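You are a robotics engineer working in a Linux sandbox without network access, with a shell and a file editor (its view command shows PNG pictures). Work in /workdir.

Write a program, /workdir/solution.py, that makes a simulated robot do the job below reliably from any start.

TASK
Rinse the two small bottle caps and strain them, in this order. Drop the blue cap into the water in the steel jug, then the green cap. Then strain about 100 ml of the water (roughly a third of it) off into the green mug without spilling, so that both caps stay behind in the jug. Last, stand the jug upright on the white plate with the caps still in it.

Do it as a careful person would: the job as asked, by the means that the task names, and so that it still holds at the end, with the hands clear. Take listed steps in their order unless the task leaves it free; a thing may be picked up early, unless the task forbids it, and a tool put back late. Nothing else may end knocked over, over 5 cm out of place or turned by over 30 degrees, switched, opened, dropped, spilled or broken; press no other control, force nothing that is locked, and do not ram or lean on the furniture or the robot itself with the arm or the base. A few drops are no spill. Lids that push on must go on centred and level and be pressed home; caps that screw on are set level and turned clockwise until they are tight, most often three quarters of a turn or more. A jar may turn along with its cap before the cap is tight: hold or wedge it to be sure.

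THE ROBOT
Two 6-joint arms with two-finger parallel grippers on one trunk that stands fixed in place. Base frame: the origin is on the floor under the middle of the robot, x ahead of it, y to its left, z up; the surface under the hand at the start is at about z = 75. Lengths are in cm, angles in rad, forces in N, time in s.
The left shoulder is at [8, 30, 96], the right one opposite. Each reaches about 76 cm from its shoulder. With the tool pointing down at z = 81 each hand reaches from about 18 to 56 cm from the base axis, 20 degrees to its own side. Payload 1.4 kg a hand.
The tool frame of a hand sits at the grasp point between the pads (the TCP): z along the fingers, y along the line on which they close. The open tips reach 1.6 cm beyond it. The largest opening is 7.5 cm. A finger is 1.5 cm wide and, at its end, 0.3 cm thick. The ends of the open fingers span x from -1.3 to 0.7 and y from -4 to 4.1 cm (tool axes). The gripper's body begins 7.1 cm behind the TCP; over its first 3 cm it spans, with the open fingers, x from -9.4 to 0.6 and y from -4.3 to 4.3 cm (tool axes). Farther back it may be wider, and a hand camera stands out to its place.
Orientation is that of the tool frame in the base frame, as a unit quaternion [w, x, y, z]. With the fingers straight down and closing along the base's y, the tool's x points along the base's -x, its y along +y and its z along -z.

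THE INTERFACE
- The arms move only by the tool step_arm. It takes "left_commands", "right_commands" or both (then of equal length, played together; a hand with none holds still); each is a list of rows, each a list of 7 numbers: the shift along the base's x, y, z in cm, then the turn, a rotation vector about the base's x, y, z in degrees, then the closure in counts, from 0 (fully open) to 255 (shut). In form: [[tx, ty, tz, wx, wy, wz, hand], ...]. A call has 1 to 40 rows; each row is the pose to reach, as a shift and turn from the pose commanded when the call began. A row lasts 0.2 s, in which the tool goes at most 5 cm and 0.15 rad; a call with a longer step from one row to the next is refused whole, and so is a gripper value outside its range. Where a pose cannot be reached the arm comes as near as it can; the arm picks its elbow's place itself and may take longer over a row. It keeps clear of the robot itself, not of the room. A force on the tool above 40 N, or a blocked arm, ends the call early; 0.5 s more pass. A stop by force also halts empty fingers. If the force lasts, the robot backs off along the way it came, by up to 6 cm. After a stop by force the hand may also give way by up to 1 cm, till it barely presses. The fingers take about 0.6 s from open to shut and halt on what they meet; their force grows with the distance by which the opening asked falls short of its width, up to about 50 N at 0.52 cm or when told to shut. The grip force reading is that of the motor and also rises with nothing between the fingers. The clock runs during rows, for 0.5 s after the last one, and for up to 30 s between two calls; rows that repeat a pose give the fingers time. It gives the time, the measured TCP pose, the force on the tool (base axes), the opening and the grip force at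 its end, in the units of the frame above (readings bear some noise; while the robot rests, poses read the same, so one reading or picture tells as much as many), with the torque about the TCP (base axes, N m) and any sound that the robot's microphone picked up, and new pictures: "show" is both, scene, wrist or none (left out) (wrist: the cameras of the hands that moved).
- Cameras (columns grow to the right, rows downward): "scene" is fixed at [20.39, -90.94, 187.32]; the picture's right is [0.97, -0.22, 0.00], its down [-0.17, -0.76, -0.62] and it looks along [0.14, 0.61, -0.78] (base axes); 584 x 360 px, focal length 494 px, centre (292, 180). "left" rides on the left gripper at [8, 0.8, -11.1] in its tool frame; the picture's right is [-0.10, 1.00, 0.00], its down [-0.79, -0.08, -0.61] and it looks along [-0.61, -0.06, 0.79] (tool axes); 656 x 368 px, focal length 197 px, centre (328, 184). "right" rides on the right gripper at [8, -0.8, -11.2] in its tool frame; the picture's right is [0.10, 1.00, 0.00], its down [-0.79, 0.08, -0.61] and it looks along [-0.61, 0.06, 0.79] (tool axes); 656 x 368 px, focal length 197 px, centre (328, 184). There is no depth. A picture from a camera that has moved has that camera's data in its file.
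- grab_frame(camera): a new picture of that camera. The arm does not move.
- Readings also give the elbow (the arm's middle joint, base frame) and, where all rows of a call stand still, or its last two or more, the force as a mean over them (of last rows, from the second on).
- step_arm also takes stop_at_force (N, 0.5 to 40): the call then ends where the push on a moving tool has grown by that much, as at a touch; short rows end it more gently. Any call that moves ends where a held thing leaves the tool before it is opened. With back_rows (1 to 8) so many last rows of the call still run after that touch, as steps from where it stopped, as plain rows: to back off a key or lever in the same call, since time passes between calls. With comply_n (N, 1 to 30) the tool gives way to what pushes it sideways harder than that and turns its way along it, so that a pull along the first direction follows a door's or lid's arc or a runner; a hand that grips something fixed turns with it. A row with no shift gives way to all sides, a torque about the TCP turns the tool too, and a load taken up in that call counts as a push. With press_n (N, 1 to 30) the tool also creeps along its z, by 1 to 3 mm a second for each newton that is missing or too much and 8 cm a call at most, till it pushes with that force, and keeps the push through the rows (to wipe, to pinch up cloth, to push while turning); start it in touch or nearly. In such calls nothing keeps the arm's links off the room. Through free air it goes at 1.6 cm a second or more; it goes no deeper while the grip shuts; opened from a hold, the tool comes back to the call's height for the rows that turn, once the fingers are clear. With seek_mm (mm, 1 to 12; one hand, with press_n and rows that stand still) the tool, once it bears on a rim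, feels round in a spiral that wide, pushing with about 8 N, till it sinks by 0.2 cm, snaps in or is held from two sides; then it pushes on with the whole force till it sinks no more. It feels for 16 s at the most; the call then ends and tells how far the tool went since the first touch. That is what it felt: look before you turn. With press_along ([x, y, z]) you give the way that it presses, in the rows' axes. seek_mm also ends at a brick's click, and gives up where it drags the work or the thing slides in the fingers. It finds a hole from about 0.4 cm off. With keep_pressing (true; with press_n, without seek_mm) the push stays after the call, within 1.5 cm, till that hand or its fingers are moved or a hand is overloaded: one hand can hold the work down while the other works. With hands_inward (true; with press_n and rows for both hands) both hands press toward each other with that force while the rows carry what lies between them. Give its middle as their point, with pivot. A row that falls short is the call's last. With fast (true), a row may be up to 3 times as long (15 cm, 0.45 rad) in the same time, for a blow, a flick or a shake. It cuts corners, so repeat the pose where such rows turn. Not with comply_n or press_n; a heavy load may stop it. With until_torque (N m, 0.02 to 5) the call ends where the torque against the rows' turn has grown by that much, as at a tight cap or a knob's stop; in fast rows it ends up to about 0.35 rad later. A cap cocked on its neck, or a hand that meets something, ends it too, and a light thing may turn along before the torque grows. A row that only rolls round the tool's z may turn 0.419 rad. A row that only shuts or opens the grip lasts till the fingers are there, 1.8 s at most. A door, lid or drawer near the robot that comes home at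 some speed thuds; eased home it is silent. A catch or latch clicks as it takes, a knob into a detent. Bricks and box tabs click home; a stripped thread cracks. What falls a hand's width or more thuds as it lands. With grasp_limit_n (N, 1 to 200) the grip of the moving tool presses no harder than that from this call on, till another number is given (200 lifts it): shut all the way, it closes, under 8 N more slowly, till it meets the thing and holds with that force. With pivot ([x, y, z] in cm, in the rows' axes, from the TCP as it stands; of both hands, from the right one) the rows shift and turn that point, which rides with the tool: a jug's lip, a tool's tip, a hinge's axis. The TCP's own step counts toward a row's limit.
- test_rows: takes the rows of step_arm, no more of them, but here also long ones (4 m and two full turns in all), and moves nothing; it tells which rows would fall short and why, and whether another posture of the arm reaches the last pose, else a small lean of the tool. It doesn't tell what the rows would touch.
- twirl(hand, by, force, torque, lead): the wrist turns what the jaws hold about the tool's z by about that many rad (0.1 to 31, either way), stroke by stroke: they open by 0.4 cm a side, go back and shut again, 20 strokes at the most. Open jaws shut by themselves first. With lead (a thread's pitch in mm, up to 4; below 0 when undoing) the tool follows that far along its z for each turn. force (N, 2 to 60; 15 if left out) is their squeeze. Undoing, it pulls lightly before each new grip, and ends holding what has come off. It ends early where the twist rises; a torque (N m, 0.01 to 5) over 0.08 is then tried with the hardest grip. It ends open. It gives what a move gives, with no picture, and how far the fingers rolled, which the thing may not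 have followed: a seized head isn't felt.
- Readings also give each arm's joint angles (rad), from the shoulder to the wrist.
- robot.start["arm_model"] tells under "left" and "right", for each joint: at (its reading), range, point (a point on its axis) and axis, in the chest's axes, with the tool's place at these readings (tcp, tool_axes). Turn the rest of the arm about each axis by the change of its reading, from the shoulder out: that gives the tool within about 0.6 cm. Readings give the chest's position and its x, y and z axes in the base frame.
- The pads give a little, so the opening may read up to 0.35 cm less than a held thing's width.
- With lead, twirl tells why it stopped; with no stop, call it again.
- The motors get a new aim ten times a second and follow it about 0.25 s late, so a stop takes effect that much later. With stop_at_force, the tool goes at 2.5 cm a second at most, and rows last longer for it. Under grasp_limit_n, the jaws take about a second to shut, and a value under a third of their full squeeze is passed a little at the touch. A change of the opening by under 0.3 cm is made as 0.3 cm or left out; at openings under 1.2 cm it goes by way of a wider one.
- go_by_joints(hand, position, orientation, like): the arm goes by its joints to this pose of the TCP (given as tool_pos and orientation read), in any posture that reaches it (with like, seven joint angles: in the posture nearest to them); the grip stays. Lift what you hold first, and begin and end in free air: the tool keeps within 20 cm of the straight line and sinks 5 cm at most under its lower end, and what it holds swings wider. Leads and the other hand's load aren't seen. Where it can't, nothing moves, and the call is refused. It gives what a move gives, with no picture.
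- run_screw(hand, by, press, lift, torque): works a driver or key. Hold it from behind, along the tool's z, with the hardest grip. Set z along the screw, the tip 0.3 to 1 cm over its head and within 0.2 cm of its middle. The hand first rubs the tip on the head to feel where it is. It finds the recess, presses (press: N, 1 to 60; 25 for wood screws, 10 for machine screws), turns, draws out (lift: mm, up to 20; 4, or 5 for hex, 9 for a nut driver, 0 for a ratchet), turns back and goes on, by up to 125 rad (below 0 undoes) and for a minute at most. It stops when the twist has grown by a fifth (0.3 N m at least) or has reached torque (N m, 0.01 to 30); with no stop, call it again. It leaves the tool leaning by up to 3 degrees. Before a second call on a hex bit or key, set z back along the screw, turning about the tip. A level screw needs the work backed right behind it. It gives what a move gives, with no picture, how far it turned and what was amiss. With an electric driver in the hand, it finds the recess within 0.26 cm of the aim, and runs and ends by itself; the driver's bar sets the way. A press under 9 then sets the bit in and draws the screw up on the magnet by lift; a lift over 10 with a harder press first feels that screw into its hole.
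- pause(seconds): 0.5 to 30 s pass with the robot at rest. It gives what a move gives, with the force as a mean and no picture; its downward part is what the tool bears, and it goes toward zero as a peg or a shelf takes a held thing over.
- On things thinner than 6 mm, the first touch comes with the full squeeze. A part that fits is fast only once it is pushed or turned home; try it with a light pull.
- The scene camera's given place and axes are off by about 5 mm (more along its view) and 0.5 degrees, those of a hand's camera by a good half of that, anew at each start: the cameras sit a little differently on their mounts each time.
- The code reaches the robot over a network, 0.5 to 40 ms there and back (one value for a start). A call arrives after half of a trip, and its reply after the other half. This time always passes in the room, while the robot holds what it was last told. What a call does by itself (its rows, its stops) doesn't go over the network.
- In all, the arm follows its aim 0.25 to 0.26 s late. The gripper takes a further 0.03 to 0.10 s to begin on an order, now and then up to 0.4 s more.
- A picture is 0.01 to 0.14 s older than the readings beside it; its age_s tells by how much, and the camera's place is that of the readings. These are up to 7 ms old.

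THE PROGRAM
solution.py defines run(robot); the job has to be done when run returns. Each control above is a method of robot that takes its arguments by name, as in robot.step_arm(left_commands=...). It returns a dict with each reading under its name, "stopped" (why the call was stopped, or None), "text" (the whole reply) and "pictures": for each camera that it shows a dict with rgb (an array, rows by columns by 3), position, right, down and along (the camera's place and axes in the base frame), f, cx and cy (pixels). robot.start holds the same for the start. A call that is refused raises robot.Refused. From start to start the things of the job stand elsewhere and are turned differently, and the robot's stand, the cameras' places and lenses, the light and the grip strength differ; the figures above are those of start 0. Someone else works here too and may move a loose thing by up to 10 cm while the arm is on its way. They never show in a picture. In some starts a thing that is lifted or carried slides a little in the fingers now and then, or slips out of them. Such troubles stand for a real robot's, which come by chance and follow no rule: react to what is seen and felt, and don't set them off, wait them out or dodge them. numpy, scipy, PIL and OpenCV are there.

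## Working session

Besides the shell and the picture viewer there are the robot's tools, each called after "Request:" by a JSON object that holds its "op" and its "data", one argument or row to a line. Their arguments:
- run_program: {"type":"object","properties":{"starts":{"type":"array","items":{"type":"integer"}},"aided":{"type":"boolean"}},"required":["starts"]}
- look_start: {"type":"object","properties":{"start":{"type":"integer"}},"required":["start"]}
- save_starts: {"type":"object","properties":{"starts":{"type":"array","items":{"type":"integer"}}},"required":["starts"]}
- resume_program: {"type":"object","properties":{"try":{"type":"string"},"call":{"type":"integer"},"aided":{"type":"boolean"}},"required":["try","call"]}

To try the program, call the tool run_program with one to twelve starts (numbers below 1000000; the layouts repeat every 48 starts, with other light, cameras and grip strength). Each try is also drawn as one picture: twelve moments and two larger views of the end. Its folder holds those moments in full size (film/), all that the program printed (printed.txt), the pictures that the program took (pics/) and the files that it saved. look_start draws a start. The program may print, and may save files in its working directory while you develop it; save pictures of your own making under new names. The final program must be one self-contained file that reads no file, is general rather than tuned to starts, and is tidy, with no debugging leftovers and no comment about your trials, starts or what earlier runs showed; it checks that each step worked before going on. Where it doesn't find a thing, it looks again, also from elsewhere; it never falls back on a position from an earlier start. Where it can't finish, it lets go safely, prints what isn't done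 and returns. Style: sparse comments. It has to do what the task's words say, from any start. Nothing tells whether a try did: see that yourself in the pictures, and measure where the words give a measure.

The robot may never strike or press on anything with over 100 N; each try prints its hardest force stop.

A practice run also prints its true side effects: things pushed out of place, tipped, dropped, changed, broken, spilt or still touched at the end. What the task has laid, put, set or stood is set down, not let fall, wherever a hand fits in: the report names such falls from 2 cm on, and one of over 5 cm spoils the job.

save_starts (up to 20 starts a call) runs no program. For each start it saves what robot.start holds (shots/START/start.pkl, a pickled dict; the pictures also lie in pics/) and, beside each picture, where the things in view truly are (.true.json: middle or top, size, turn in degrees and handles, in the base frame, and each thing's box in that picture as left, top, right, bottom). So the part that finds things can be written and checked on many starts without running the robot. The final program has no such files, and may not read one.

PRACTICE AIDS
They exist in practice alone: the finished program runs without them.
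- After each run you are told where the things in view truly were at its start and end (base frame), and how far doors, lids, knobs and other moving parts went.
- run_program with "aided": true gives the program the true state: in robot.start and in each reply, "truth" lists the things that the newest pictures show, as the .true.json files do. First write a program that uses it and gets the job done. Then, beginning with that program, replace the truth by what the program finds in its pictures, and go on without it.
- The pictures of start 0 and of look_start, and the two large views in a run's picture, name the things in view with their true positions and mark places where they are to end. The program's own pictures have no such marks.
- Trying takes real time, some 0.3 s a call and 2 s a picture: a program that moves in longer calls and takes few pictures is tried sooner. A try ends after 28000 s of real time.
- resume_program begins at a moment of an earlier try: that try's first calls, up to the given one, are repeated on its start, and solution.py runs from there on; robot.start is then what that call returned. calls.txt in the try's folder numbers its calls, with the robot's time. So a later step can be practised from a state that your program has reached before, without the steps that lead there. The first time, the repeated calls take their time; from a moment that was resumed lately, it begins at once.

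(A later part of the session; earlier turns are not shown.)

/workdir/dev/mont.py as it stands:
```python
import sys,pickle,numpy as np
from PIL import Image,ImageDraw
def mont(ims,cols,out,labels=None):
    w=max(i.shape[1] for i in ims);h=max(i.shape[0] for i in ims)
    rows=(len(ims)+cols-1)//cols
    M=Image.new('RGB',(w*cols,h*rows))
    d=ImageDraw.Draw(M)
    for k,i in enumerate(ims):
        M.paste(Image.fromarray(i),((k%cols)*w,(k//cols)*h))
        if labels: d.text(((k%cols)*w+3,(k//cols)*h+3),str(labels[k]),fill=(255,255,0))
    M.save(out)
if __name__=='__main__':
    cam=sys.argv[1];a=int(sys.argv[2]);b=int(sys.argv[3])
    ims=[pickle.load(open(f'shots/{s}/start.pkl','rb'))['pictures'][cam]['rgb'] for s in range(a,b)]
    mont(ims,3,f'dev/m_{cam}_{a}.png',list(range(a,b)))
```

```bash
cd /workdir && cat dev/p7_jug.py
```

```text
# ---------------------------------------------------------------- the jug

# The tool's pose and the way back from it in the jug's frame, the opening to come in with and the range that it reads
# when shut, and a cost.
Grip = namedtuple("Grip", "pose back opening widths cost")
# Only a pinch on the handle's edges can pour. A pinch on the rim turns the jug when its handle cannot be reached.
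HANDLE_GRIPS = [Grip(tool_pose([x, 0, z], np.pi, rad(lean)), np.array([4, 0, 3]), 4.5, (0.9, 1.8), cost)
                for lean, x, z, cost in ((65, 5.6, 5.9, 0.5), (55, 5.65, 5.8, 0), (45, 5.75, 5.9, 0.5))]
RIM_GRIPS = [Grip(tips_at(heading(at) * (JUG_MOUTH - 0.1) + heading(at + along) * (1.5 * lean - 0.5) + UP * 8.4,
                          at + along, lean), UP * 4.5, 2.4, (0.1, 1.6), 3 + 8 * abs(lean - 0.25))
             for at in rad([-110, -85, -60, 60, 85, 110]) for along in rad([-90, 90]) for lean in rad([5, 20, 35])]

Pour = namedtuple("Pour", "azimuth skew rise")


def pour_pose(mug, pour, tilt):
    """The jug tilted toward the azimuth, its spout turned aside by skew; the lip nears the mug as it tilts."""
    toward = heading(pour.azimuth)
    J = frame(rot(np.cross(UP, toward) * tilt) @ rot(UP * (pour.azimuth + np.pi + pour.skew)), np.zeros(3))
    lip = apply(J, (JUG_LIP + heading(np.pi - pour.skew) * JUG_MOUTH + UP * JUG_HEIGHT) / 2)
    short = np.interp(tilt, rad([0, 15, 38]), [8 + 2 * pour.rise, 6.5 + 2 * pour.rise, 1.6])
    height = np.interp(tilt, rad([0, 38, 62]), [14.5, 14.6 + pour.rise, 12.7 + pour.rise / 2])
    return shifted(J, mug - toward * short + UP * height - lip)


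class Jug:
    LIFT = 3.5
    # Millilitres: the first pour aims low, since only too little can be put right.
    FIRST, WANTED, LEAST = 82.0, 100.0, 90.0

    def __init__(self, cell):
        self.cell = cell
        self.arm = self.grip = self.in_hand = None
        self.water, self.readings = 300.0, []
        self.full = self.poured = None
        self.excess = 0.0

    # ------------------------------------------------------------ choosing grips

    def skin_room(self, J, obstacles):
        return obstacles.room(np.column_stack([apply(J, JUG_SKIN), np.full(len(JUG_SKIN), 0.5)]))

    def grip_cost(self, arm, grip, J, obstacles):
        T = J @ grip.pose
        back = shifted(T, J[:3, :3] @ grip.back)
        return arm.effort([T, back, shifted(T, UP * self.LIFT), shifted(back, UP * 5)], obstacles, grip.opening)

    def pour_options(self, arm, tool):
        mug = self.cell.place("mug")
        obstacles = self.cell.obstacles(arm, ("jug",), alone=True)
        for skew in rad([0, 12, -12, 24, -24, 34, -34]):
            for azimuth in arm.outward(mug) + rad(np.arange(-100, 101, 10)):
                for rise in (0.0, 1.5):
                    pour = Pour(azimuth, skew, rise)
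                    poses = [pour_pose(mug, pour, tilt) for tilt in rad([67, 0, 15, 27, 38, 52])]
                    cost = arm.effort([J @ tool for J in poses], obstacles, 1.5)
                    if np.isinf(cost):
                        break
                    if min(self.skin_room(J, obstacles) for J in poses) > 0.7:
                        yield cost + 15 * abs(skew) + rise, pour
                        break

    def plate_options(self, arm, tool):
        plate = self.cell.place("plate")
        obstacles = self.cell.obstacles(arm, ("jug", "plate"), alone=True)
        grip = HANDLE_GRIPS[0]._replace(pose=tool)
        for short in (0.0, 1.5):
            for turn in rad(np.arange(-75, 76, 15)):
                out = arm.outward(plate)
                J = standing(plate - heading(out) * short, out + np.pi + turn, PLATE_FLOOR)
                if self.skin_room(J, obstacles) > 1:
                    yield self.grip_cost(arm, grip, J, obstacles) + abs(turn) + 4 * short, J

    def resting_places(self):
        """Free spots on the table with every heading of the jug."""
        obstacles = self.cell.obstacles(self.cell.arms["left"], ("jug",), alone=True)
        poses = (standing((x, y), yaw) for x, y, yaw in
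                 grid(np.arange(32, 61, 4), np.arange(-24, 29, 4), rad(np.arange(0, 360, 20))))
        return [J for J in poses if self.cell.supports(J[:3, 3], JUG_FOOT) and self.skin_room(J, obstacles) > 3]

    def plan(self, options):
        """The first grip on the way to one for which there are options, and where it has to leave the jug, if at all."""
        cell, J = self.cell, self.cell.things["jug"]
        obstacles = {arm: cell.obstacles(arm, ("jug",), alone=True) for arm in cell.arms.values()}

        def use(arm, tool):
            return min((cost for cost, _ in options(arm, tool)), default=np.inf)

        goals = [(grip.cost + use(arm, grip.pose), arm, grip) for arm in obstacles for grip in HANDLE_GRIPS]
        goals = sorted((goal for goal in goals if np.isfinite(goal[0])), key=lambda goal: goal[0])[:3]
        if self.arm:
            starts = [(0.0, self.arm, self.grip)]
            plans = [(use(self.arm, self.in_hand), self.arm, self.grip, None)] * (self.grip.opening > 4)
        else:
            starts = [(grip.cost + self.grip_cost(arm, grip, J, obstacles[arm]), arm, grip)
                      for arm in obstacles for grip in HANDLE_GRIPS + RIM_GRIPS]
            starts = sorted((start for start in starts if np.isfinite(start[0])), key=lambda start: start[0])[:8]
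            plans = [(cost + self.grip_cost(arm, grip, J, obstacles[arm]), arm, grip, None)
                     for cost, arm, grip in goals]
        least = min((plan[0] for plan in plans), default=np.inf)
        regrip = 4.0
        if goals and starts and least > starts[0][0] + goals[0][0] + regrip:
            for P in sorted(self.resting_places(), key=lambda P: gap(P, J) @ np.array([1, 6])):
                way = regrip + gap(P, J) @ np.array([1, 6]) / 15
                if starts[0][0] + goals[0][0] + way > least:
                    break
                onward = min(cost + self.grip_cost(arm, grip, P, obstacles[arm]) for cost, arm, grip in goals)
                for cost, arm, grip in starts:
                    if cost + way + onward < least:
                        cost += way + onward + self.grip_cost(arm, grip, P, obstacles[arm])
                        plans.append((cost, arm, grip, P))
                        least = min(least, cost)
        return cheapest(plans, "no way to hold the jug for this")[1:]

    # ------------------------------------------------------------ handling

    @property
    def kg(self):
        return JUG_KG + self.water / 1000

    def held(self):
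        return self.arm is not None and self.grip.widths[0] < self.arm.width < self.grip.widths[1]

    def update(self):
        if not self.held():
            raise Trouble("the jug is not in the fingers")
        self.cell.things["jug"] = self.arm.pose @ inverse(self.in_hand)

    def take(self, arm, grip):
        cell = self.cell
        J = cell.things["jug"]
        T = J @ grip.pose
        back = shifted(T, J[:3, :3] @ grip.back)
        arm.other.park()
        arm.jaws(grip.opening)
        arm.travel(shifted(back, UP * 5))
        arm.line(back, 1.5)
        arm.settle(back, 0.3)
        moved = cell.moved("jug", [cell.scene() if grip.opening > 4 else arm.look()])
        if moved is None:
            cell.study("jug", busy=arm)
            arm.other.park()
            moved = gap(J, cell.things["jug"]) @ np.array([1, 4]) > 1.2
        if moved:
            arm.line(shifted(back, UP * 5))
            raise Trouble("the jug is not where it was")
        arm.line(T, 0.8)
        arm.settle(T, 0.2)
        self.arm, self.grip, self.in_hand = arm, grip, inverse(J) @ arm.pose
        if gap(arm.pose, T)[0] > 0.8:
            self.release()
            raise Trouble("something is in the way of the hand")
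        arm.jaws(0)
        self.update()
        arm.load_at = apply(inverse(grip.pose), [0, 0, 4])
        arm.through([shifted(T, UP * z) for z in np.linspace(0, 0.8, 8)], load=self.kg)
        arm.line(shifted(T, UP * self.LIFT), 0.7)
        arm.settle(shifted(T, UP * self.LIFT), 0.3)
        self.update()

    def carry(self, goal):
        """Takes the jug, upright and low, to a pose above the table."""
        arm = self.arm
        obstacles = self.cell.obstacles(arm, ("jug",))
        weights = np.array([50, 1, 1, 12])

        def coordinates(J):
            out = arm.outward(J[:3, 3])
            return np.array([out, arm.distance(J[:3, 3]), J[2, 3] - TABLE, bearing(J[:3, 0]) - out])

        def pose(x):
            return standing(arm.kin.base + heading(x[0]) * x[1], x[0] + x[3], x[2])

        def slack(x):
            room = self.skin_room(pose(x), obstacles) - 0.7
            return room if room < -1 else min(room, arm.slack(arm.ik(pose(x) @ self.in_hand), obstacles, 1.2, 1.0))

        self.update()
        if gap(self.cell.things["jug"], goal) @ np.array([1, 15]) < 0.8:
            return
        start, end = coordinates(self.cell.things["jug"]), coordinates(goal)
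        facing = bearing(self.in_hand[:3, 1]) - np.pi / 2
        start[3], end[3] = wrap(start[3] + facing) - facing, wrap(end[3] + facing) - facing

        def detour(dice):
            via = start + (end - start) * dice.uniform() + dice.normal(size=4) * [0.2, 8, 0, 0.4]
            return np.r_[via[:2], dice.choice([self.LIFT, self.LIFT, 8, 12]), via[3]]

        corners = route(start, end, weights, slack, detour)
        if not corners:
            raise Trouble("no free path for the jug")
        arm.through([pose(x) @ self.in_hand for a, b in zip(corners, corners[1:])
                     for x in np.linspace(a, b, int(np.linalg.norm((b - a) * weights) / 1.3) + 2)[1:]])
        arm.settle(goal @ self.in_hand, 0.3)
        self.update()

    def set_down(self, J):
        arm, T = self.arm, J @ self.in_hand
        arm.line(shifted(T, UP * 0.8), 0.7)
        arm.settle(shifted(T, UP * 0.8), 0.25)
        arm.line(T, 0.25)
        arm.through([T] * 8, load=0.0)
        self.cell.things["jug"] = J
        self.release()

    def release(self):
        arm, grip = self.arm, self.grip
        self.arm, arm.load = None, 0.0
        arm.jaws(grip.opening)
        T = arm.pose
        back = shifted(T, (T @ inverse(grip.pose))[:3, :3] @ grip.back)
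        arm.through(between(T, back, 1.0, 0.1) + between(back, shifted(back, UP * 5), 2.0, 0.1))
        arm.jaws(7.5)

    def hold_for(self, options):
        """Gets the jug into a grip for which there are options, by way of the table if need be."""
        for _ in range(4):
            if not self.arm:
                self.gauge(self.cell.study("jug", slant=(24, 34)), "jug")
            self.cell.glance(skip=["jug"])
            arm, grip, rest = self.plan(options)
            if not self.arm:
                self.take(arm, grip)
            if rest is None:
                return
            self.carry(shifted(rest, UP * self.LIFT))
            if self.skin_room(rest, self.cell.obstacles(arm, ("jug",))) > 1:
                self.set_down(rest)
        raise Trouble("no grip on the jug will do")

    # ------------------------------------------------------------ water

    def gauge(self, view, name):
        """The millilitres that a picture shows in the jug or the mug, or None."""
        T = self.cell.things[name]
        level, plain = water_level(view, name, T)
        if plain < 0.65 or unit(view.eye - apply(T, UP * 9)) @ T[:3, 2] > np.cos(rad(17)):
            return None
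        if name == "mug":
            return np.pi * MUG_BORE ** 2 * (level - MUG_FLOOR)
        water = water_below(UP, level - 0.1)
        if self.poured is None:
            self.readings.append(water)
            self.water = np.median(self.readings)
        return water

    def inspect(self):
        """Has the free hand look at the held jug, to see how it hangs. Gives the water in it, or None."""
        cell, arm = self.cell, self.arm
        cell.visits = []
        for _ in range(4):
            view = cell.peek(arm.other, cell.place("jug") + UP * 9, 19.0, (24, 34))
            if view is None:
                arm.other.park()
                self.carry(shifted(self.nearer(arm.other), UP * self.LIFT))
                continue
            J, score = find_held([view], cell.things["jug"], self.in_hand[:3, 3])
            if score > cell.SURE["jug"]:
                if gap(J, cell.things["jug"]) @ np.array([1, 8]) > 0.9:
                    self.in_hand, cell.things["jug"] = inverse(J) @ arm.pose, J
                water = self.gauge(view, "jug")
                if water is not None:
                    return water
        return None

    def in_mug(self):
        cell = self.cell
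        cell.visits = []
        for _ in range(2):
            view = cell.peek(self.arm.other, cell.place("mug") + UP * 8, 19.0, (20, 36))
            water = view and self.gauge(view.without({"jug": cell.things["jug"]}), "mug")
            if water is not None:
                return water
        return None

    def take_stock(self):
        """Judges what has been poured by the jug's level, the mug's level and the tilt that was reached."""
        water = self.inspect()
        if self.poured is None:
            if not self.readings:
                raise Trouble("cannot see the water in the jug")
            self.full = self.water if water is None else water
            return
        seen = [x for x in (None if water is None else self.full - water, self.in_mug()) if x is not None]
        agree = len(seen) == 2 and abs(seen[0] - seen[1]) < 20
        more = (np.mean(seen) if agree else np.median(seen + [self.poured])) - self.poured
        self.poured, self.water, self.excess = self.poured + more, self.water - more, self.excess - more

    def nearer(self, arm):
        """A resting place within the holder's reach, some way toward an arm."""
        J, obstacles = self.cell.things["jug"], self.cell.obstacles(self.arm, ("jug",), alone=True)
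        aim = max(arm.distance(J[:3, 3]) - 12, 42)
        places = sorted(self.resting_places(),
                        key=lambda P: gap(P, J) @ np.array([1, 10]) + 3 * abs(arm.distance(P[:3, 3]) - aim))
        for P in places:
            if self.grip_cost(self.arm, self.grip, P, obstacles) < 4:
                return P
        raise Trouble("no free place for the jug")

    def tip(self, pour, amount):
        """Tilts the jug over the mug till that much has run out, and rights it again."""
        arm, mug = self.arm, self.cell.place("mug")
        tilts = rad(np.arange(72, 20, -1))
        holds = [water_kept(pour_pose(mug, pour, tilt)) + self.excess for tilt in tilts]
        dry, last = np.interp([self.water + 75, self.water - amount], holds, tilts)

        def sweep(a, b, step):
            poses = [pour_pose(mug, pour, tilt) @ self.in_hand for tilt in np.linspace(a, b, int(abs(b - a) / step) + 2)]
            arm.through(poses[1:])
            return poses[-1]

        arm.settle(sweep(0, dry, rad(2.2)), 0.15)
        try:
            self.update()
            if self.cell.moved("mug", [self.cell.scene()]):
                raise Trouble("the mug is not where it was")
            self.poured, self.water = (self.poured or 0) + amount, self.water - amount
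            sweep(dry, last - rad(2), rad(0.7))
            arm.settle(sweep(last - rad(2), last, rad(0.7)), 0.12)
            self.cell.last = self.cell.robot.pause(seconds=2.5)
        finally:
            tilt = np.arccos(min((arm.pose @ inverse(self.in_hand))[2, 2], 1))
            sweep(tilt, max(tilt - rad(12), 0), rad(1.5))
            arm.settle(sweep(max(tilt - rad(12), 0), 0, rad(2.2)), 0.3)
        self.update()

    def strain(self):
        cell = self.cell
        self.hold_for(self.pour_options)
        arm = self.arm
        for _ in range(6):
            _, pour = cheapest(self.pour_options(arm, self.in_hand), "the mug is out of reach")
            mug = cell.place("mug")
            self.carry(pour_pose(mug, pour, 0))
            self.take_stock()
            arm.other.park()
            if self.poured is not None and self.poured > self.LEAST:
                return print(f"about {self.poured:.0f} ml are in the mug")
            if cell.moved("mug", [cell.scene()]) is None:
                cell.study("mug", busy=arm)
                arm.other.park()
            if np.linalg.norm(cell.place("mug") - mug) < 1:
                self.carry(pour_pose(mug, pour, 0))
                self.tip(pour, self.FIRST if self.poured is None else self.WANTED - self.poured)
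        raise Trouble("too little water came out")

    def serve(self):
        cell = self.cell
        if self.arm or not self.on_plate():
            self.hold_for(self.plate_options)
            _, J = cheapest(self.plate_options(self.arm, self.in_hand), "the plate is out of reach")
            self.carry(shifted(J, UP * self.LIFT))
            if cell.moved("plate", [cell.scene()]):
                raise Trouble("the plate is not where it was")
            self.set_down(J)
            if not self.on_plate():
                raise Trouble("the jug does not stand on the plate")

    def on_plate(self):
        cell = self.cell
        cell.moved("plate", [cell.study("jug", slant=(0, 12))])
        return np.linalg.norm((cell.place("jug") - cell.place("plate"))[:2]) < 3.5

    def recover(self):
        if self.arm and not self.held():
            self.release()
        self.cell.clear(busy=self.arm)

    def let_go(self):
        if self.held():
            self.update()
            rest = self.nearer(self.arm)
            self.carry(shifted(rest, UP * self.LIFT))
            self.set_down(rest)
        self.recover()
```

```bash
cd /workdir && cat dev/xdev.py; cat dev/lib.py; cat dev/v.py; cat dev/vf.py
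```

```text
import pickle, time
LOG, TRUTH, MOVES, CALLS, SEEN = [], {}, [], [0], {}
np.set_printoptions(precision=2, suppress=True, linewidth=190)
T0 = time.time()
NOW = [0.0]
_print = print


def print(*a):
    _print("%3d %5.0fs %4.0fr" % (CALLS[0], NOW[0], time.time() - T0), *a)


def _note(reply):
    NOW[0] = reply.get("time", NOW[0])
    for t in reply.get("truth", []):
        n = {3.2: 'blue', 2.7: 'green', 11.6: 'mug', 12.5: 'jug', 20.0: 'plate'}.get(t['size'][0], t["name"])
        if n in TRUTH and n in ("mug", "plate") and np.linalg.norm(np.subtract(t["centre"], TRUTH[n]["centre"])) > 0.3:
            print("   TRUTH", n, "went", TRUTH[n]["centre"], "->", t["centre"])
        TRUTH[n], SEEN[n] = t, CALLS[0]
    return reply


def tpose(n):
    t = TRUTH[n]
    c = np.array(t["centre"]) - heading(rad(t["yaw"])) * (1.85 if n in ("jug", "mug") else 0)
    return standing(c, rad(t["yaw"]))


def err(P, n):
    if n not in TRUTH:
        return ""
    T = tpose(n)
    return np.r_[P[:2, 3] - T[:2, 3], np.degrees(wrap(bearing(P[:3, 0]) - bearing(T[:3, 0]))) * (n in ("jug", "mug"))]


def jt(J=None):
    if "jug" not in TRUTH:
        return "" if J is None else "J %s tilt %.1f" % (J[:3, 3], np.degrees(np.arccos(J[2, 2])))
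    t = TRUTH["jug"]
    s = "true %s yaw %s tilt %s (call %d)" % (t["centre"], t["yaw"], t["tilt"], SEEN.get("jug", -1))
    if J is not None:
        s += " | believed %s yaw %.0f tilt %.1f" % (apply(J, [1.85, 0, 5.5]), np.degrees(bearing(J[:3, 0])), np.degrees(np.arccos(min(1, J[2, 2]))))
    return s


def keep(cell, tag, v):
    v.index = len(LOG)
    LOG.append(dict(tag=tag, jpg=cv2.imencode(".jpg", v.rgb.astype(np.uint8), [cv2.IMWRITE_JPEG_QUALITY, 98, cv2.IMWRITE_JPEG_SAMPLING_FACTOR, cv2.IMWRITE_JPEG_SAMPLING_FACTOR_444])[1], pose=v.pose, f=v.f, centre=v.centre, free=np.packbits(v.free), time=cell.last["time"], truth=dict(TRUTH),
                    things=dict(cell.things), tools={h: a.pose for h, a in cell.arms.items()}, widths={h: a.width for h, a in cell.arms.items()}, calls=CALLS[0], notes=[]))


class Spy:
    def __init__(self, robot):
        self._r = robot

    def __getattr__(self, k):
        a = getattr(self._r, k)
        if k in ("step_arm", "grab_frame", "pause"):
            def call(**kw):
                CALLS[0] += 1
                r = _note(a(**kw))
                if k != "grab_frame" and (r.get("sound") or r.get("stopped")):
                    print("   [", r.get("sound"), r.get("stopped"), "]")
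                return r
            return call
        return a


def wrapped(cls, name):
    def deco(f):
        inner = getattr(cls, name)
        setattr(cls, name, lambda self, *a, **kw: f(inner, self, *a, **kw))
    return deco


@wrapped(Arm, "look")
def _(inner, self, learn=False):
    n, before = len(self.cal.shots), self.pose
    v = inner(self, learn)
    if len(self.cal.shots) == n and learn:
        print("   look", len(LOG), self.name, "not located")
    elif self.cal.count(self.name) > 8 and gap(before, self.pose)[0] > 0.15:
        print("   look", len(LOG), self.name, "shift", self.pose[:3, 3] - before[:3, 3])
    keep(self.cell, self.name, v)
    return v


@wrapped(Cell, "scene")
def _(inner, self):
    v = inner(self)
    keep(self, "scene", v)
    return v


@wrapped(Arm, "step")
def _(inner, self, rows, **kw):
    if not hasattr(self, "cmd"):
        self.cmd = self.aim(self.q, self.ways, 0.0)
    r = inner(self, rows, **kw)
    x = np.array(rows[-1])
    self.cmd = frame(rot(rad(x[3:6])) @ self.cmd[:3, :3], self.cmd[:3, 3] + x[:3])
    MOVES.append(dict(arm=self.name, cmd=self.kin.ik(self.cmd), q=self.q, ways=self.ways, load=self.load, own=self.kin.torques(self.q), all=self.torques(self.q), call=CALLS[0], force=self.reading("force"), width=self.width))
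    return r


@wrapped(Arm, "through")
def _(inner, self, poses, load=None):
    inner(self, poses, load)
    d, a = gap(self.pose, poses[-1])
    if d > 0.6 or a > rad(1.5):
        print("   off", self.name, self.pose[:3, 3] - poses[-1][:3, 3], "%.1f deg" % np.degrees(a), "load %.2f" % self.load)


@wrapped(Arm, "jaws")
def _(inner, self, width, force=200):
    inner(self, width, force)
    if width == 0:
        print("   shut", self.name, self.width, self.reading("grip_force"))


_find, _held, _level, _inside = find, find_held, water_level, shows_inside


def note(views, *what):
    for v in views:
        if hasattr(v, "index"):
            LOG[v.index]["notes"].append(what)
    return [getattr(v, "index", -1) for v in views]


def find(views, name, *a, **kw):
    T, s = _find(views, name, *a, **kw)
    i = note(views, name, T, s)
    if LOG[i[0]]["tag"] != "scene" or s < Cell.SURE[name] + 0.1 or len(i) > 1 or len(LOG) < 3:
        print("   find", i, name, "%.2f" % s, T[:2, 3], err(T, name))
    return T, s


def find_held(views, J, pinch):
    T, s = _held(views, J, pinch)
    D = inverse(J) @ T
    print("   held", note(views, "held", T, s, J, pinch), "%.2f" % s, "slid", apply(D, pinch) - pinch, np.degrees(rotvec(D[:3, :3]))[1].round(1), jt(T))
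    return T, s


def water_level(view, name, J):
    h, s = _level(view, name, J)
    print("   level", name, note([view], "level", J, h, s, name), "%.2f plain %.2f -> %.0f ml" % (h, s, water_below(UP, h - .1) if name == "jug" else np.pi * MUG_BORE ** 2 * (h - MUG_FLOOR)))
    return h, s


def shows_inside(view, J, name):
    a = _inside(view, J, name)
    print("   inside", note([view], "inside", J, name, a), name, "%.1f" % a, TRUTH.get(name, {}).get("centre", ""))
    return a


def gname(grip):
    T = grip.pose
    return "%s lean %.0f at %.0f" % ("handle" if grip.opening > 4 else "rim", np.degrees(np.arccos(-T[2, 2])), np.degrees(bearing(T[:3, 3])))


@wrapped(Jug, "plan")
def _(inner, self, options):
    t = time.time()
    arm, grip, rest = inner(self, options)
    print("plan", options.__name__, arm.name, gname(grip), None if rest is None else (rest[:2, 3], round(np.degrees(bearing(rest[:3, 0])))), "%.1fs" % (time.time() - t))
    return arm, grip, rest


@wrapped(Jug, "tip")
def _(inner, self, pour, keep):
    print("tip az %.0f skew %.0f rise %.1f water %.0f amount %.0f" % (np.degrees(wrap(pour.azimuth - self.arm.outward(self.cell.place("mug")))), np.degrees(pour.skew), pour.rise, self.water, keep))
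    inner(self, pour, keep)


@wrapped(Jug, "take_stock")
def _(inner, self):
    inner(self)
    print("STOCK full %.0f water %.0f poured %s excess %.0f" % (self.full, self.water, self.poured and round(self.poured), self.excess))


def dump(cell, name, **more):
    c = cell.calibration
    state = dict(things=cell.things, calls=CALLS[0], truth=TRUTH, **more,
                 arms={h: {k: v for k, v in a.__dict__.items() if k not in ("cell", "cal", "kin")} for h, a in cell.arms.items()})
    state["cal"] = dict(x=c.x, shots=c.shots, given=c.scene_given, scene={k: v for k, v in c.scene.__dict__.items() if k != "cache"})
    state["start"] = {k: v for k, v in cell.robot.start.items() if k in ("arm_model", "chest position", "left_orientation", "right_orientation", "left_tool_pos", "right_tool_pos")}
    state["start"]["pictures"] = {h: dict(p, rgb=np.zeros((2, 2, 3))) for h, p in cell.robot.start["pictures"].items()}
    pickle.dump(state, open(name + ".pkl", "wb"))
    print("== dumped", name, "at call", CALLS[0])


def restore(robot, path):
    state = pickle.load(open(path, "rb"))
    now = robot.start
    robot = Spy(robot)
    robot.start = state["start"]
    cell = Cell(robot)
    cell.last = now
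    c, s = cell.calibration, state["cal"]
    v = View.__new__(View)
    v.__dict__.update(s["scene"], cache={})
    c.begin(v)
    c.x, c.shots, c.scene_given = s["x"], s["shots"], s["given"]
    cell.things = state["things"]
    cell.brink = state.get("brink", cell.brink)
    TRUTH.update(state["truth"])
    CALLS[0] = state["calls"]
    for h, a in cell.arms.items():
        a.__dict__.update(state["arms"][h])
        a.load = a.load or 0.0
    return cell


def save():
    pickle.dump((LOG, MOVES), open("log.pkl", "wb"))


def traced(cls, name):
    inner = getattr(cls, name)
    def f(self, *a, **kw):
        print(">>", cls.__name__, getattr(self, "name", ""), name, *[getattr(x, "name", x) for x in a if isinstance(x, (str, Arm))])
        r = inner(self, *a, **kw)
        if cls is Jug and name in ("take", "carry", "set_down", "tip"):
            print("   after", name, jt(self.cell.things["jug"]), self.arm and self.arm.width)
        return r
    setattr(cls, name, f)


for _c, _ns in ((Cap, "pick drop in_jug"), (Jug, "take carry set_down inspect tip strain serve nearer"), (Cell, "study")):
    for _n in _ns.split():
        traced(_c, _n)
import glob,os,pickle,json,sys,time
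_d=os.path.dirname(os.path.abspath(__file__))
for _f in sorted(glob.glob(_d+'/p[0-9]_*.py')): exec(compile(open(_f).read(),_f,'exec'),globals())
np.set_printoptions(precision=2,suppress=True,linewidth=170)
sys.path.insert(0,_d)
from mont import mont
def pose_of(reply, hand):
    w, x, y, z = reply[hand + "_orientation"]
    return frame(Rotation.from_quat([x, y, z, w]).as_matrix(), reply[hand + "_tool_pos"])
def shot(s):
    d=pickle.load(open(f'{_d}/../shots/{s}/start.pkl','rb'));T={}
    for c in ['scene','right','left']:
        for t in json.load(open(f'{_d}/../shots/{s}/pics/000_{c}.true.json'))['things']:
            n={3.2:'blue',2.7:'green',11.6:'mug',12.5:'jug',20.0:'plate'}[t['size'][0]];T[n]=t
    return d,T
def kins(S): return {h:Kinematics(S['arm_model'][h],np.array(S['chest position'])) for h in('left','right')}
from PIL import Image
def pics(run):
    d=glob.glob(f'{_d}/../runs/{int(run):03d}_*')[0];out=[]
    for f in sorted(glob.glob(d+'/pics/*.png')):
        p=json.load(open(f[:-4]+'.json'));p['rgb']=np.array(Image.open(f).convert('RGB'));n,c=os.path.basename(f)[:-4].split('_');out.append((int(n),c,p))
    return out
def mkview(t):
    v=View.__new__(View);v.rgb=t[0].astype(np.float32);v.pose,v.f,v.centre,v.free=t[1:5];v.hand=t[5];v.truth=t[6] if len(t)>6 else None;v.cache={};return v
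def load(run,start=None):
    d=sorted(glob.glob(f'{_d}/../runs/{int(run):03d}_start{"*" if start is None else start}'))[0]
    return pickle.load(open(d+'/log.pkl','rb'))[0]
def view(e):
    v=View.__new__(View);v.rgb=cv2.imdecode(e['jpg'],1).astype(np.float32);v.pose,v.f,v.centre=e['pose'],e['f'],e['centre']
    v.free=np.unpackbits(e['free'])[:v.rgb.shape[0]*v.rgb.shape[1]].reshape(v.rgb.shape[:2]);v.cache={};return v
def crop(v,p,half=60,s=4,g=1.6,marks=()):
    u=v.pixels(p);im=cv2.getRectSubPix(v.rgb,(2*half,2*half),tuple(map(float,u)))
    im=np.clip(cv2.resize(im,None,fx=s,fy=s,interpolation=cv2.INTER_CUBIC)*g,0,255).astype(np.uint8)
    for P,c in marks:
        for x in (v.pixels(P)-u+half)*s-0.5: cv2.circle(im,tuple(int(a) for a in np.clip(x,-9,9999)),1,c,-1)
    return im
import sys;sys.path.insert(0,'dev')
from lib import *
L=load(*sys.argv[1].split(':'))
sel=eval(sys.argv[2]) if len(sys.argv)>2 else range(len(L))
mont([np.clip(view(L[i]).rgb*1.3,0,255).astype(np.uint8) for i in sel],int(sys.argv[3]) if len(sys.argv)>3 else 3,'dev/v.png',[f"{i} {L[i]['tag']} call {L[i]['calls']}" for i in sel])
import sys;sys.path.insert(0,'dev')
from lib import *
L=load(*sys.argv[1].split(':'));ims=[];lab=[]
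for i in eval(sys.argv[2]):
    e=L[i];v=view(e);im=np.clip(v.rgb*1.35,0,255).astype(np.uint8);im[v.free==0]=im[v.free==0]*[.8,.6,.6]
    im=cv2.resize(im,(656,368)) if im.shape[1]==656 else cv2.copyMakeBorder(im,0,8,0,72,0)
    t=''
    for n in e['notes']:
        name='jug' if n[0]=='held' else n[0]
        if name in EDGES:
            T=n[1];t+=' %s %.2f'%(n[0],n[2])
            for ed in EDGES[name](name,apply(inverse(T),v.eye)[None]):
                for u in v.pixels(apply(T,ed[3].reshape(-1,3))): cv2.circle(im,tuple(int(round(a)) for a in np.clip(u,-9,9999)),1,(255,0,0) if name!='mug' else (255,255,0),-1)
    ims.append(im);lab.append(f"{i} {e['tag']} call {e['calls']}"+t)
mont(ims,int(sys.argv[3]) if len(sys.argv)>3 else 3,'dev/v.png',lab)
```

```bash
cd /workdir && ls runs/ && cat runs/014_start9/printed.txt | cut -c1-230
```

```text
002_start1
004_start6
005_start6
006_start23
006_start6
007_start6
008_start6
009_start6
010_start6
011_start6
012_start6
013_start6
014_start11
014_start2
014_start20
014_start9
  6    11s   12r    find [0] blue 0.36 [27.87 20.2 ] [0.27 0.2  0.  ]
  6    11s   12r    find [0] green 0.83 [21.7  -0.41] [0.1  0.59 0.  ]
  6    11s   12r    find [0] mug 0.47 [39.97 -8.03] [-0.05  0.24  1.62]
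  6    11s   12r    find [0] plate 0.79 [57.75 17.89] [-0.15  0.19  0.  ]
  6    11s   12r    find [0] jug 0.81 [37.08 10.81] [-0.06  0.47  1.05]
 40   112s  145r    find [0] blue 0.34 [26.53 20.04] [-1.07  0.04  0.  ]
 40   112s  146r >> Cell  study jug
 42   119s  152r    find [18] jug 0.73 [36.03 10.69] [-1.11  0.35  0.63]
 42   119s  152r >> Cell  study mug
 45   132s  162r    find [19] mug 0.62 [39.17 -8.17] [-0.84  0.1   0.66]
 45   132s  162r >> Cell  study plate
 48   145s  173r    find [20] plate 0.55 [57.05 18.33] [-0.85  0.63  0.  ]
 48   145s  173r == dumped s1 at call 48
 49   145s  174r    find [21] blue 0.11 [26.61 20.37] [-0.99  0.37  0.  ]
 49   145s  174r    find [21] blue 0.11 [26.61 20.37] [-0.99  0.37  0.  ]
 49   145s  174r >> Cell  study blue
 51   150s  179r    find [22] blue 0.85 [26.42 20.2 ] [-1.18  0.2   0.  ]
 51   150s  179r >> Cap blue pick
 54   156s  185r    find [23] jug 0.79 [36.2  10.52] [-0.94  0.18  0.46]
 54   156s  185r    find [23] mug 0.28 [39.22 -8.48] [ -0.8   -0.22 155.95]
 54   156s  185r    find [23] blue 0.90 [26.46 20.24] [-1.14  0.24  0.  ]
 56   159s  189r    find [24] blue 0.85 [26.42 20.2 ] [-1.18  0.2   0.  ]
 59   164s  193r    shut left 3.1 8.3
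 60   167s  196r >> Cap blue drop
 62   171s  203r    find [25] jug 0.71 [36.09 10.64] [-1.05  0.3  -0.29]
 64   173s  206r    find [26] jug 0.58 [36.08 10.66] [-1.06  0.32 -0.25]
 68   178s  213r >> Cap blue in_jug
 68   178s  213r >> Cell  study jug
 70   182s  218r    find [27] jug 0.84 [36.09 10.77] [-1.05  0.43  0.87]
 70   182s  218r    inside [27] blue 4.6 [37.0, 9.7, 76.0]
 71   182s  220r >> Cap green pick
 75   199s  235r    find [29] jug 0.39 [34.48 17.86] [-2.66  7.52 85.75]
 75   199s  235r    find [29] mug 0.07 [27.25 -3.39] [ -12.76    4.88 -139.41]
 75   199s  235r    find [29] green 0.57 [20.72 -1.06] [-0.88 -0.06  0.  ]
 77   201s  239r    find [30] green 0.65 [20.83 -1.19] [-0.77 -0.19  0.  ]
 79   208s  245r    shut right 0.0 22.8
 80   209s  247r trouble: missed the green cap
 83   212s  251r >> Cell  study green
 86   228s  269r    find [32] green 0.91 [19.84  0.21] [-1.06  0.21  0.  ]
 86   228s  269r >> Cap green pick
 90   246s  285r    find [33] jug 0.36 [35.67 10.53] [ -1.47   0.19 -65.71]
 90   246s  285r    find [33] mug 0.05 [28.06 -0.55] [ -11.95    7.72 -131.5 ]
 90   246s  285r    find [33] green 0.57 [19.85  0.13] [-1.05  0.13  0.  ]
 92   249s  290r    find [34] green 0.74 [19.92  0.11] [-0.98  0.11  0.  ]
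 93   251s  292r    off right [-0.19 -0.06  0.71] 0.7 deg load 0.00
 95   255s  296r    shut right 2.62 13.9
 96   257s  299r >> Cap green drop
 98   263s  310r    find [35] jug 0.73 [35.83 10.61] [-1.31  0.27 -0.75]
101   265s  316r    find [36] jug 0.78 [36.   10.72] [-1.14  0.38  1.29]
107   272s  330r >> Cap green in_jug
107   272s  330r >> Cell  study jug
110   286s  350r    find [37] jug 0.80 [36.   10.72] [-1.14  0.38  0.46]
110   286s  350r    inside [37] green 4.4 [37.0, 10.4, 77.2]
110   286s  350r >> Jug  strain
110   286s  350r >> Cell  study jug
112   292s  359r    find [38] jug 0.87 [36.08 10.69] [-1.06  0.35 -1.08]
112   292s  359r    level jug [38] 6.19 plain 0.57 -> 279 ml
113   292s  362r plan pour_options left rim lean 20 at -101 (array([36., 12.]), -120) 1.5s
113   292s  362r >> Jug  take left
117   300s  370r    find [40] jug 0.74 [36.11 10.66] [-1.03  0.32  0.75]
119   304s  375r    shut left 0.58 49.8
121   308s  386r    after take true [35.1, 10.0, 84.3] yaw 175.0 tilt 8 (call 121) | believed [34.3  10.78 83.77] yaw 174 tilt 0.3 0.58
121   308s  386r >> Jug  carry
123   311s  399r    after carry true [36.4, 9.7, 84.5] yaw -119.0 tilt 7 (call 123) | believed [34.95 10.43 83.92] yaw -120 tilt 0.3 0.56
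123   311s  399r >> Jug  set_down
130   323s  421r    after set_down true [36.6, 9.6, 80.5] yaw -119.0 tilt 0 (call 130) | believed [35.07 10.4  80.5 ] yaw -120 tilt 0.0 None
130   323s  421r >> Cell  study jug
132   325s  425r    find [41] jug 0.65 [36.2  11.38] [-1.29  0.16  1.88]
132   325s  425r    level jug [41] 6.16 plain 2.14 -> 277 ml
133   325s  428r plan pour_options right handle lean 55 at 0 None 1.2s
133   325s  428r >> Jug  take right
142   350s  454r    shut right 1.22 49.6
143   352s  461r    off right [-0.17 -0.22 -0.76] 0.9 deg load 0.46
144   354s  466r    after take true [36.6, 9.7, 84.4] yaw -117.0 tilt 1 (call 144) | believed [35.23  9.65 84.16] yaw -117 tilt 0.1 1.22
144   354s  466r >> Jug  carry
146   365s  500r    after carry true [36.4, -21.3, 84.2] yaw -107.0 tilt 0 (call 146) | believed [ 35.33 -21.34  84.19] yaw -106 tilt 0.2 1.22
146   365s  500r >> Jug  inspect
148   373s  526r    held [44] 0.38 slid [-0.18 -0.01 -0.29] 1.6 true [36.4, -21.4, 84.1] yaw -107.0 tilt 0 (call 148) | believed [ 35.37 -21.16  84.01] yaw -106 tilt 1.7
150   377s  540r    held [45] 0.64 slid [-0.12  0.16 -0.59] 2.1 true [36.3, -21.4, 84.1] yaw -107.0 tilt 0 (call 150) | believed [ 35.52 -21.27  83.74] yaw -106 tilt 2.2
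150   377s  540r    level jug [45] 6.10 plain 1.13 -> 275 ml
150   377s  540r STOCK full 275 water 276 poured None excess 0
152   386s  566r >> Jug  carry
152   386s  566r    after carry true [36.3, -21.4, 84.1] yaw -107.0 tilt 0 (call 152) | believed [ 35.23 -21.34  84.09] yaw -106 tilt 0.1 1.22
152   386s  566r >> Jug  tip
152   386s  566r tip az 40 skew 0 rise 0.0 water 276 amount 82
162   412s  735r    after tip true [36.3, -21.5, 84.1] yaw -107.0 tilt 0 (call 162) | believed [ 35.22 -21.5   84.09] yaw -107 tilt 0.2 1.22
162   412s  736r >> Jug  carry
162   412s  736r    after carry true [36.3, -21.5, 84.1] yaw -107.0 tilt 0 (call 162) | believed [ 35.22 -21.5   84.09] yaw -107 tilt 0.2 1.22
162   412s  736r >> Jug  inspect
164   420s  765r    held [48] 0.30 slid [ 0.18  0.02 -0.4 ] -0.4 true [36.3, -21.6, 84.0] yaw -107.0 tilt 0 (call 164) | believed [ 35.18 -21.68  83.67] yaw -107 tilt 0.6
166   424s  783r    held [49] 0.59 slid [-0.17  0.27 -0.66] 2.6 true [36.2, -21.6, 84.0] yaw -107.0 tilt 0 (call 166) | believed [ 35.53 -21.41  83.6 ] yaw -107 tilt 2.4
166   424s  783r    level jug [49] 4.25 plain 0.79 -> 194 ml
168   428s  799r    level mug [50] 3.42 plain 0.85 -> 104 ml
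168   428s  799r STOCK full 275 water 194 poured 82 excess 0
170   435s  827r >> Jug  carry
171   436s  832r    after carry true [36.2, -21.5, 84.6] yaw -107.0 tilt 2 (call 171) | believed [ 35.45 -21.39  84.11] yaw -107 tilt 0.8 1.22
171   436s  832r >> Jug  tip
171   436s  832r tip az 40 skew 0 rise 0.0 water 194 amount 18
179   459s  990r    after tip true [36.0, -21.4, 84.5] yaw -106.0 tilt 2 (call 179) | believed [ 35.26 -21.27  84.09] yaw -106 tilt 0.5 1.22
179   459s  990r >> Jug  carry
180   461s  997r    after carry true [40.6, -22.3, 84.7] yaw -88.0 tilt 2 (call 180) | believed [ 39.88 -21.98  84.24] yaw -87 tilt 0.6 1.22
180   461s  997r >> Jug  inspect
182   470s 1027r    held [53] 0.35 slid [-0.81 -0.2  -0.11] 5.5 true [40.6, -22.3, 84.7] yaw -88.0 tilt 2 (call 182) | believed [ 39.65 -21.13  84.53] yaw -87 tilt 6.0
184   475s 1047r    held [54] 0.54 slid [-0.15  0.05  0.  ] 1.5 true [40.6, -22.2, 84.7] yaw -88.0 tilt 2 (call 184) | believed [ 39.93 -21.8   84.35] yaw -87 tilt 2.0
184   475s 1047r    level jug [54] 3.52 plain 0.14 -> 159 ml
186   480s 1066r    held [55] 0.70 slid [-0.11  0.19  0.11] -1.1 true [40.6, -22.2, 84.7] yaw -88.0 tilt 2 (call 186) | believed [ 40.07 -21.87  84.28] yaw -87 tilt 0.6
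186   480s 1066r    level jug [55] 2.86 plain 0.35 -> 127 ml
188   483s 1080r    held [56] 0.65 slid [-0.11  0.08 -0.47] 1.2 true [40.6, -22.2, 84.7] yaw -88.0 tilt 2 (call 188) | believed [ 39.96 -21.85  83.86] yaw -87 tilt 1.7
188   483s 1080r    level jug [56] 3.29 plain 0.24 -> 149 ml
190   488s 1097r    level mug [57] 4.69 plain 1.65 -> 154 ml
190   488s 1097r STOCK full 275 water 149 poured 127 excess -27
191   496s 1123r about 127 ml are in the mug
191   496s 1123r >> Jug  serve
192   496s 1125r plan plate_options right handle lean 55 at 0 None 0.3s
192   496s 1125r >> Jug  carry
194   507s 1174r    off right [0.22 0.36 1.27] 1.9 deg load 0.46
196   509s 1183r    after carry true [56.9, 17.1, 85.5] yaw -137.0 tilt 2 (call 196) | believed [55.77 17.13 84.76] yaw -137 tilt 0.1 1.22
197   509s 1184r    find [59] plate 0.40 [56.8  17.89] [-1.1   0.19  0.  ]
197   509s 1184r >> Jug  set_down
199   512s 1194r    off right [-0.03 -0.25 -0.66] 0.6 deg load 0.46
205   520s 1220r    off right [-0.04  0.11 -0.98] 0.7 deg load 0.00
206   522s 1221r    after set_down true [56.4, 16.6, 81.1] yaw -137.0 tilt 0 (call 206) | believed [55.7  17.06 81.1 ] yaw -137 tilt 0.0 None
206   522s 1221r >> Cell  study jug
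209   537s 1243r    find [60] jug 0.74 [56.58 18.11] [-1.17  0.25  0.26]
209   537s 1243r    find [60] plate 0.22 [56.78 18.14] [-1.12  0.44  0.  ]
210   545s 1253r done
```

```bash
cd /workdir && cat runs/014_start2/printed.txt | cut -c1-230
```

```text
  6    12s   13r    find [0] blue 0.67 [41.64 28.77] [-0.36 -0.13  0.  ]
  6    12s   13r    find [0] green 0.83 [35.84  7.67] [-0.16 -0.23  0.  ]
  6    12s   13r    find [0] mug 0.60 [ 56.7  -10.44] [-0.16 -0.19  0.5 ]
  6    12s   13r    find [0] plate 0.82 [68.53 41.08] [-0.37 -0.12  0.  ]
  6    12s   13r    find [0] jug 0.82 [51.62 15.33] [-0.27 -0.12  1.12]
 40   115s  150r >> Cell  study jug
 42   120s  156r    find [18] jug 0.79 [53.84 15.48] [ 1.94  0.03 -3.22]
 42   120s  156r >> Cell  study mug
 44   133s  165r    TRUTH mug went [55.6, -11.6, 79.7] -> [58.5, -16.1, 79.7]
 45   133s  168r    find [19] mug 0.47 [ 61.69 -14.69] [ 1.9   0.08 -0.63]
 47   137s  172r    find [20] mug 0.34 [ 61.69 -14.64] [1.9  0.13 0.12]
 47   137s  172r >> Cell  study plate
 50   151s  183r    find [21] plate 0.72 [70.2  42.38] [1.3  1.17 0.  ]
 50   151s  183r == dumped s1 at call 50
 51   151s  184r >> Cap blue pick
 54   159s  191r    find [23] jug 0.45 [53.77 15.7 ] [1.87 0.25 0.34]
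 54   159s  191r    find [23] mug 0.46 [ 61.36 -13.88] [ 1.57  0.89 -0.4 ]
 54   159s  191r    find [23] blue 0.90 [43.67 29.23] [1.67 0.33 0.  ]
 56   162s  194r    find [24] blue 0.90 [43.69 29.23] [1.69 0.33 0.  ]
 61   170s  200r    shut left 3.1 13.3
 62   172s  203r >> Cap blue drop
 64   174s  207r    find [25] jug 0.86 [53.77 15.67] [1.87 0.22 0.28]
 67   177s  212r    find [26] jug 0.73 [53.78 15.8 ] [1.88 0.35 1.09]
 70   181s  217r    off left [ 0.01  0.08 -0.83] 0.9 deg load 0.00
 71   182s  219r >> Cap blue in_jug
 71   182s  219r >> Cell  study jug
 73   188s  226r    find [27] jug 0.70 [53.64 15.62] [1.74 0.18 0.42]
 73   188s  226r    inside [27] blue 5.2 [53.2, 14.8, 76.0]
 74   188s  227r >> Cap green pick
 77   195s  234r    find [29] jug 0.72 [53.69 15.55] [ 1.79  0.1  -8.79]
 77   195s  234r    find [29] mug 0.21 [ 62.02 -14.91] [  2.23  -0.14 -66.75]
 77   195s  234r    find [29] green 0.89 [37.71  8.2 ] [1.71 0.3  0.  ]
 79   197s  239r    find [30] green 0.87 [37.73  8.14] [1.73 0.24 0.  ]
 81   203s  244r    shut left 2.66 14.3
 82   205s  247r >> Cap green drop
 84   208s  252r    find [31] jug 0.88 [53.78 15.61] [1.88 0.16 0.  ]
 86   209s  255r    find [32] jug 0.76 [53.77 15.55] [ 1.87  0.1  -0.75]
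 89   213s  261r    off left [ 0.    0.19 -0.58] 0.5 deg load 0.00
 90   215s  262r >> Cap green in_jug
 90   215s  262r >> Cell  study jug
 92   220s  269r    find [33] jug 0.68 [53.58 15.56] [ 1.68  0.11 -1.12]
 92   220s  269r    inside [33] green 1.6 [49.9, 16.8, 76.8]
 92   220s  269r >> Cell  study jug
 94   223s  275r    find [34] jug 0.78 [53.8  15.58] [1.9  0.13 0.  ]
 94   223s  275r    inside [34] green 1.4 [49.9, 16.8, 76.8]
 95   223s  277r    find [33] green 0.03 [26.78 -2.73] [-23.12 -19.53   0.  ]
 95   223s  277r    find [33] green 0.03 [21.01 49.02] [-28.89  32.22   0.  ]
 95   223s  277r    find [34] green 0.01 [25.42 11.93] [-24.48  -4.87   0.  ]
 95   223s  277r    find [34] green 0.03 [18.3  10.91] [-31.6   -5.89   0.  ]
 95   223s  277r    find [35] green 0.00 [25.91 13.45] [-23.99  -3.35   0.  ]
 95   223s  277r    find [35] green 0.00 [ 24.21 -11.22] [-25.69 -28.02   0.  ]
 95   223s  277r >> Jug  strain
 95   223s  277r >> Cell  study jug
 97   228s  282r    find [36] jug 0.86 [53.77 15.62] [ 1.87  0.18 -0.6 ]
 97   228s  282r    level jug [36] 6.38 plain 0.45 -> 288 ml
 98   228s  285r plan pour_options right handle lean 55 at 0 None 0.6s
 98   228s  285r >> Jug  take right
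105   252s  313r    shut right 1.22 53.0
106   254s  322r    off right [-0.2  -0.07 -0.88] 1.1 deg load 0.48
107   256s  329r    off right [-0.28  0.08 -0.56] 0.9 deg load 0.48
108   257s  333r    after take true [51.7, 13.6, 84.0] yaw -91.0 tilt 1 (call 108) | believed [53.68 13.76 83.82] yaw -91 tilt 0.8 1.22
108   257s  333r >> Jug  carry
109   264s  357r    off right [-0.27 -0.16  0.23] 3.6 deg load 0.48
110   265s  361r    off right [0.53 0.56 0.85] 3.2 deg load 0.48
112   267s  368r    after carry true [52.8, -3.7, 83.6] yaw 139.0 tilt 2 (call 112) | believed [54.58 -3.16 83.63] yaw 139 tilt 0.4 1.22
112   267s  368r >> Jug  inspect
112   267s  368r >> Jug  nearer left
112   267s  368r >> Jug  carry
113   270s  380r    after carry true [44.6, 4.4, 83.6] yaw 160.0 tilt 7 (call 113) | believed [46.45  4.6  83.93] yaw 160 tilt 0.1 1.22
115   278s  412r    held [39] 0.78 slid [0.06 0.23 0.22] -8.4 true [44.5, 4.4, 83.6] yaw 160.0 tilt 7 (call 115) | believed [46.22  4.44 83.6 ] yaw 160 tilt 8.2
115   278s  412r    level jug [39] 6.13 plain 2.88 -> 277 ml
115   278s  412r STOCK full 277 water 277 poured None excess 0
117   286s  435r >> Jug  carry
118   289s  443r    off right [0.01 0.23 0.83] 1.0 deg load 0.48
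119   290s  446r    off right [-0.17 -0.   -0.63] 0.6 deg load 0.48
120   291s  449r    after carry true [52.6, -3.5, 83.7] yaw 139.0 tilt 1 (call 120) | believed [54.44 -3.28 83.98] yaw 139 tilt 0.3 1.25
120   291s  449r >> Jug  tip
120   291s  449r tip az -80 skew 24 rise 0.0 water 277 amount 82
133   320s  643r    off right [0.02 0.11 0.63] 0.9 deg load 0.48
134   321s  646r    after tip true [52.6, -3.3, 83.6] yaw 139.0 tilt 4 (call 134) | believed [54.41 -3.07 84.07] yaw 140 tilt 0.1 1.25
134   321s  646r >> Jug  carry
134   321s  646r    after carry true [52.6, -3.3, 83.6] yaw 139.0 tilt 4 (call 134) | believed [54.41 -3.07 84.07] yaw 140 tilt 0.1 1.25
134   321s  646r >> Jug  inspect
137   332s  682r    held [42] 0.65 slid [-0.24  0.02 -0.21] -5.4 true [52.6, -3.3, 83.5] yaw 139.0 tilt 4 (call 137) | believed [54.55 -3.22 83.51] yaw 140 tilt 5.5
137   332s  682r    level jug [42] 3.93 plain 1.15 -> 180 ml
137   332s  682r STOCK full 277 water 187 poured 90 excess -8
140   344s  721r >> Jug  carry
142   346s  727r    off right [ 0.01 -0.08 -0.78] 0.4 deg load 0.48
143   346s  730r    off right [0.17 0.09 0.93] 1.0 deg load 0.48
144   348s  734r    after carry true [52.5, -3.3, 83.7] yaw 139.0 tilt 2 (call 144) | believed [54.41 -3.19 83.64] yaw 140 tilt 0.1 1.25
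144   348s  734r >> Jug  tip
144   348s  734r tip az -80 skew 24 rise 0.0 water 187 amount 10
158   376s  907r    after tip true [52.6, -3.2, 84.0] yaw 138.0 tilt 2 (call 158) | believed [54.54 -3.02 84.13] yaw 139 tilt 0.4 1.25
158   376s  907r >> Jug  carry
158   376s  907r    after carry true [52.6, -3.2, 84.0] yaw 138.0 tilt 2 (call 158) | believed [54.54 -3.02 84.13] yaw 139 tilt 0.4 1.25
158   376s  907r >> Jug  inspect
161   386s  948r    held [45] 0.60 slid [-0.19  0.13 -0.55] 1.7 true [52.6, -3.2, 84.0] yaw 138.0 tilt 2 (call 161) | believed [54.61 -3.25 83.7 ] yaw 139 tilt 2.0
161   386s  948r    level jug [45] 4.26 plain 0.80 -> 194 ml
161   386s  949r STOCK full 277 water 185 poured 92 excess 0
163   398s  991r about 92 ml are in the mug
163   398s  991r >> Jug  serve
164   398s  992r plan plate_options right handle lean 55 at 0 (array([56., -4.]), 160) 0.4s
164   398s  992r >> Jug  carry
165   401s 1005r    off right [ 0.01  0.11 -0.7 ] 0.8 deg load 0.48
166   402s 1008r    after carry true [52.3, -3.5, 84.1] yaw 160.0 tilt 2 (call 166) | believed [54.2  -3.39 84.03] yaw 160 tilt 0.4 1.25
166   402s 1008r >> Jug  set_down
167   403s 1013r    off right [-0.08  0.08  0.69] 0.4 deg load 0.48
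172   412s 1046r    off right [-0.44 -0.26 -1.5 ] 2.3 deg load 0.00
173   413s 1049r    after set_down true [52.6, -3.6, 80.5] yaw 161.0 tilt 0 (call 173) | believed [54.26 -3.37 80.5 ] yaw 160 tilt 0.0 None
173   413s 1049r >> Cell  study jug
175   421s 1069r    find [47] jug 0.80 [56.23 -3.84] [ 1.89  0.36 -0.09]
175   421s 1069r    level jug [47] 3.87 plain 3.84 -> 175 ml
176   421s 1073r plan plate_options left handle lean 55 at 0 None 0.2s
176   421s 1073r >> Jug  take left
184   444s 1127r    shut left 1.22 52.4
185   446s 1136r    off left [-0.1   0.31 -0.61] 0.8 deg load 0.37
186   448s 1142r    after take true [52.5, -3.3, 83.9] yaw 160.0 tilt 1 (call 186) | believed [54.37 -3.29 84.04] yaw 161 tilt 0.2 1.22
186   448s 1142r >> Jug  carry
189   457s 1175r    after carry true [67.2, 40.9, 84.2] yaw -170.0 tilt 4 (call 189) | believed [69.1  41.23 84.67] yaw -170 tilt 0.3 1.22
190   457s 1176r    find [50] plate 0.44 [71.   41.16] [ 2.1  -0.04  0.  ]
190   457s 1176r >> Jug  set_down
193   461s 1194r    off left [0.3  0.16 0.72] 1.2 deg load 0.37
197   469s 1213r    after set_down true [67.5, 41.0, 81.1] yaw -170.0 tilt 0 (call 197) | believed [69.04 41.27 81.1 ] yaw -170 tilt 0.0 None
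197   469s 1213r >> Cell  study jug
199   475s 1226r    find [51] jug 0.78 [71.41 41.8 ] [ 2.08  0.48 -0.5 ]
199   475s 1226r    find [51] plate 0.34 [70.84 41.61] [1.94 0.41 0.  ]
200   484s 1237r done
```

```bash
cd /workdir && python3 dev/vf.py 14:9 "[44,45,48,49,50,53,54,55,56]" 3
```

```text
(no output)
```

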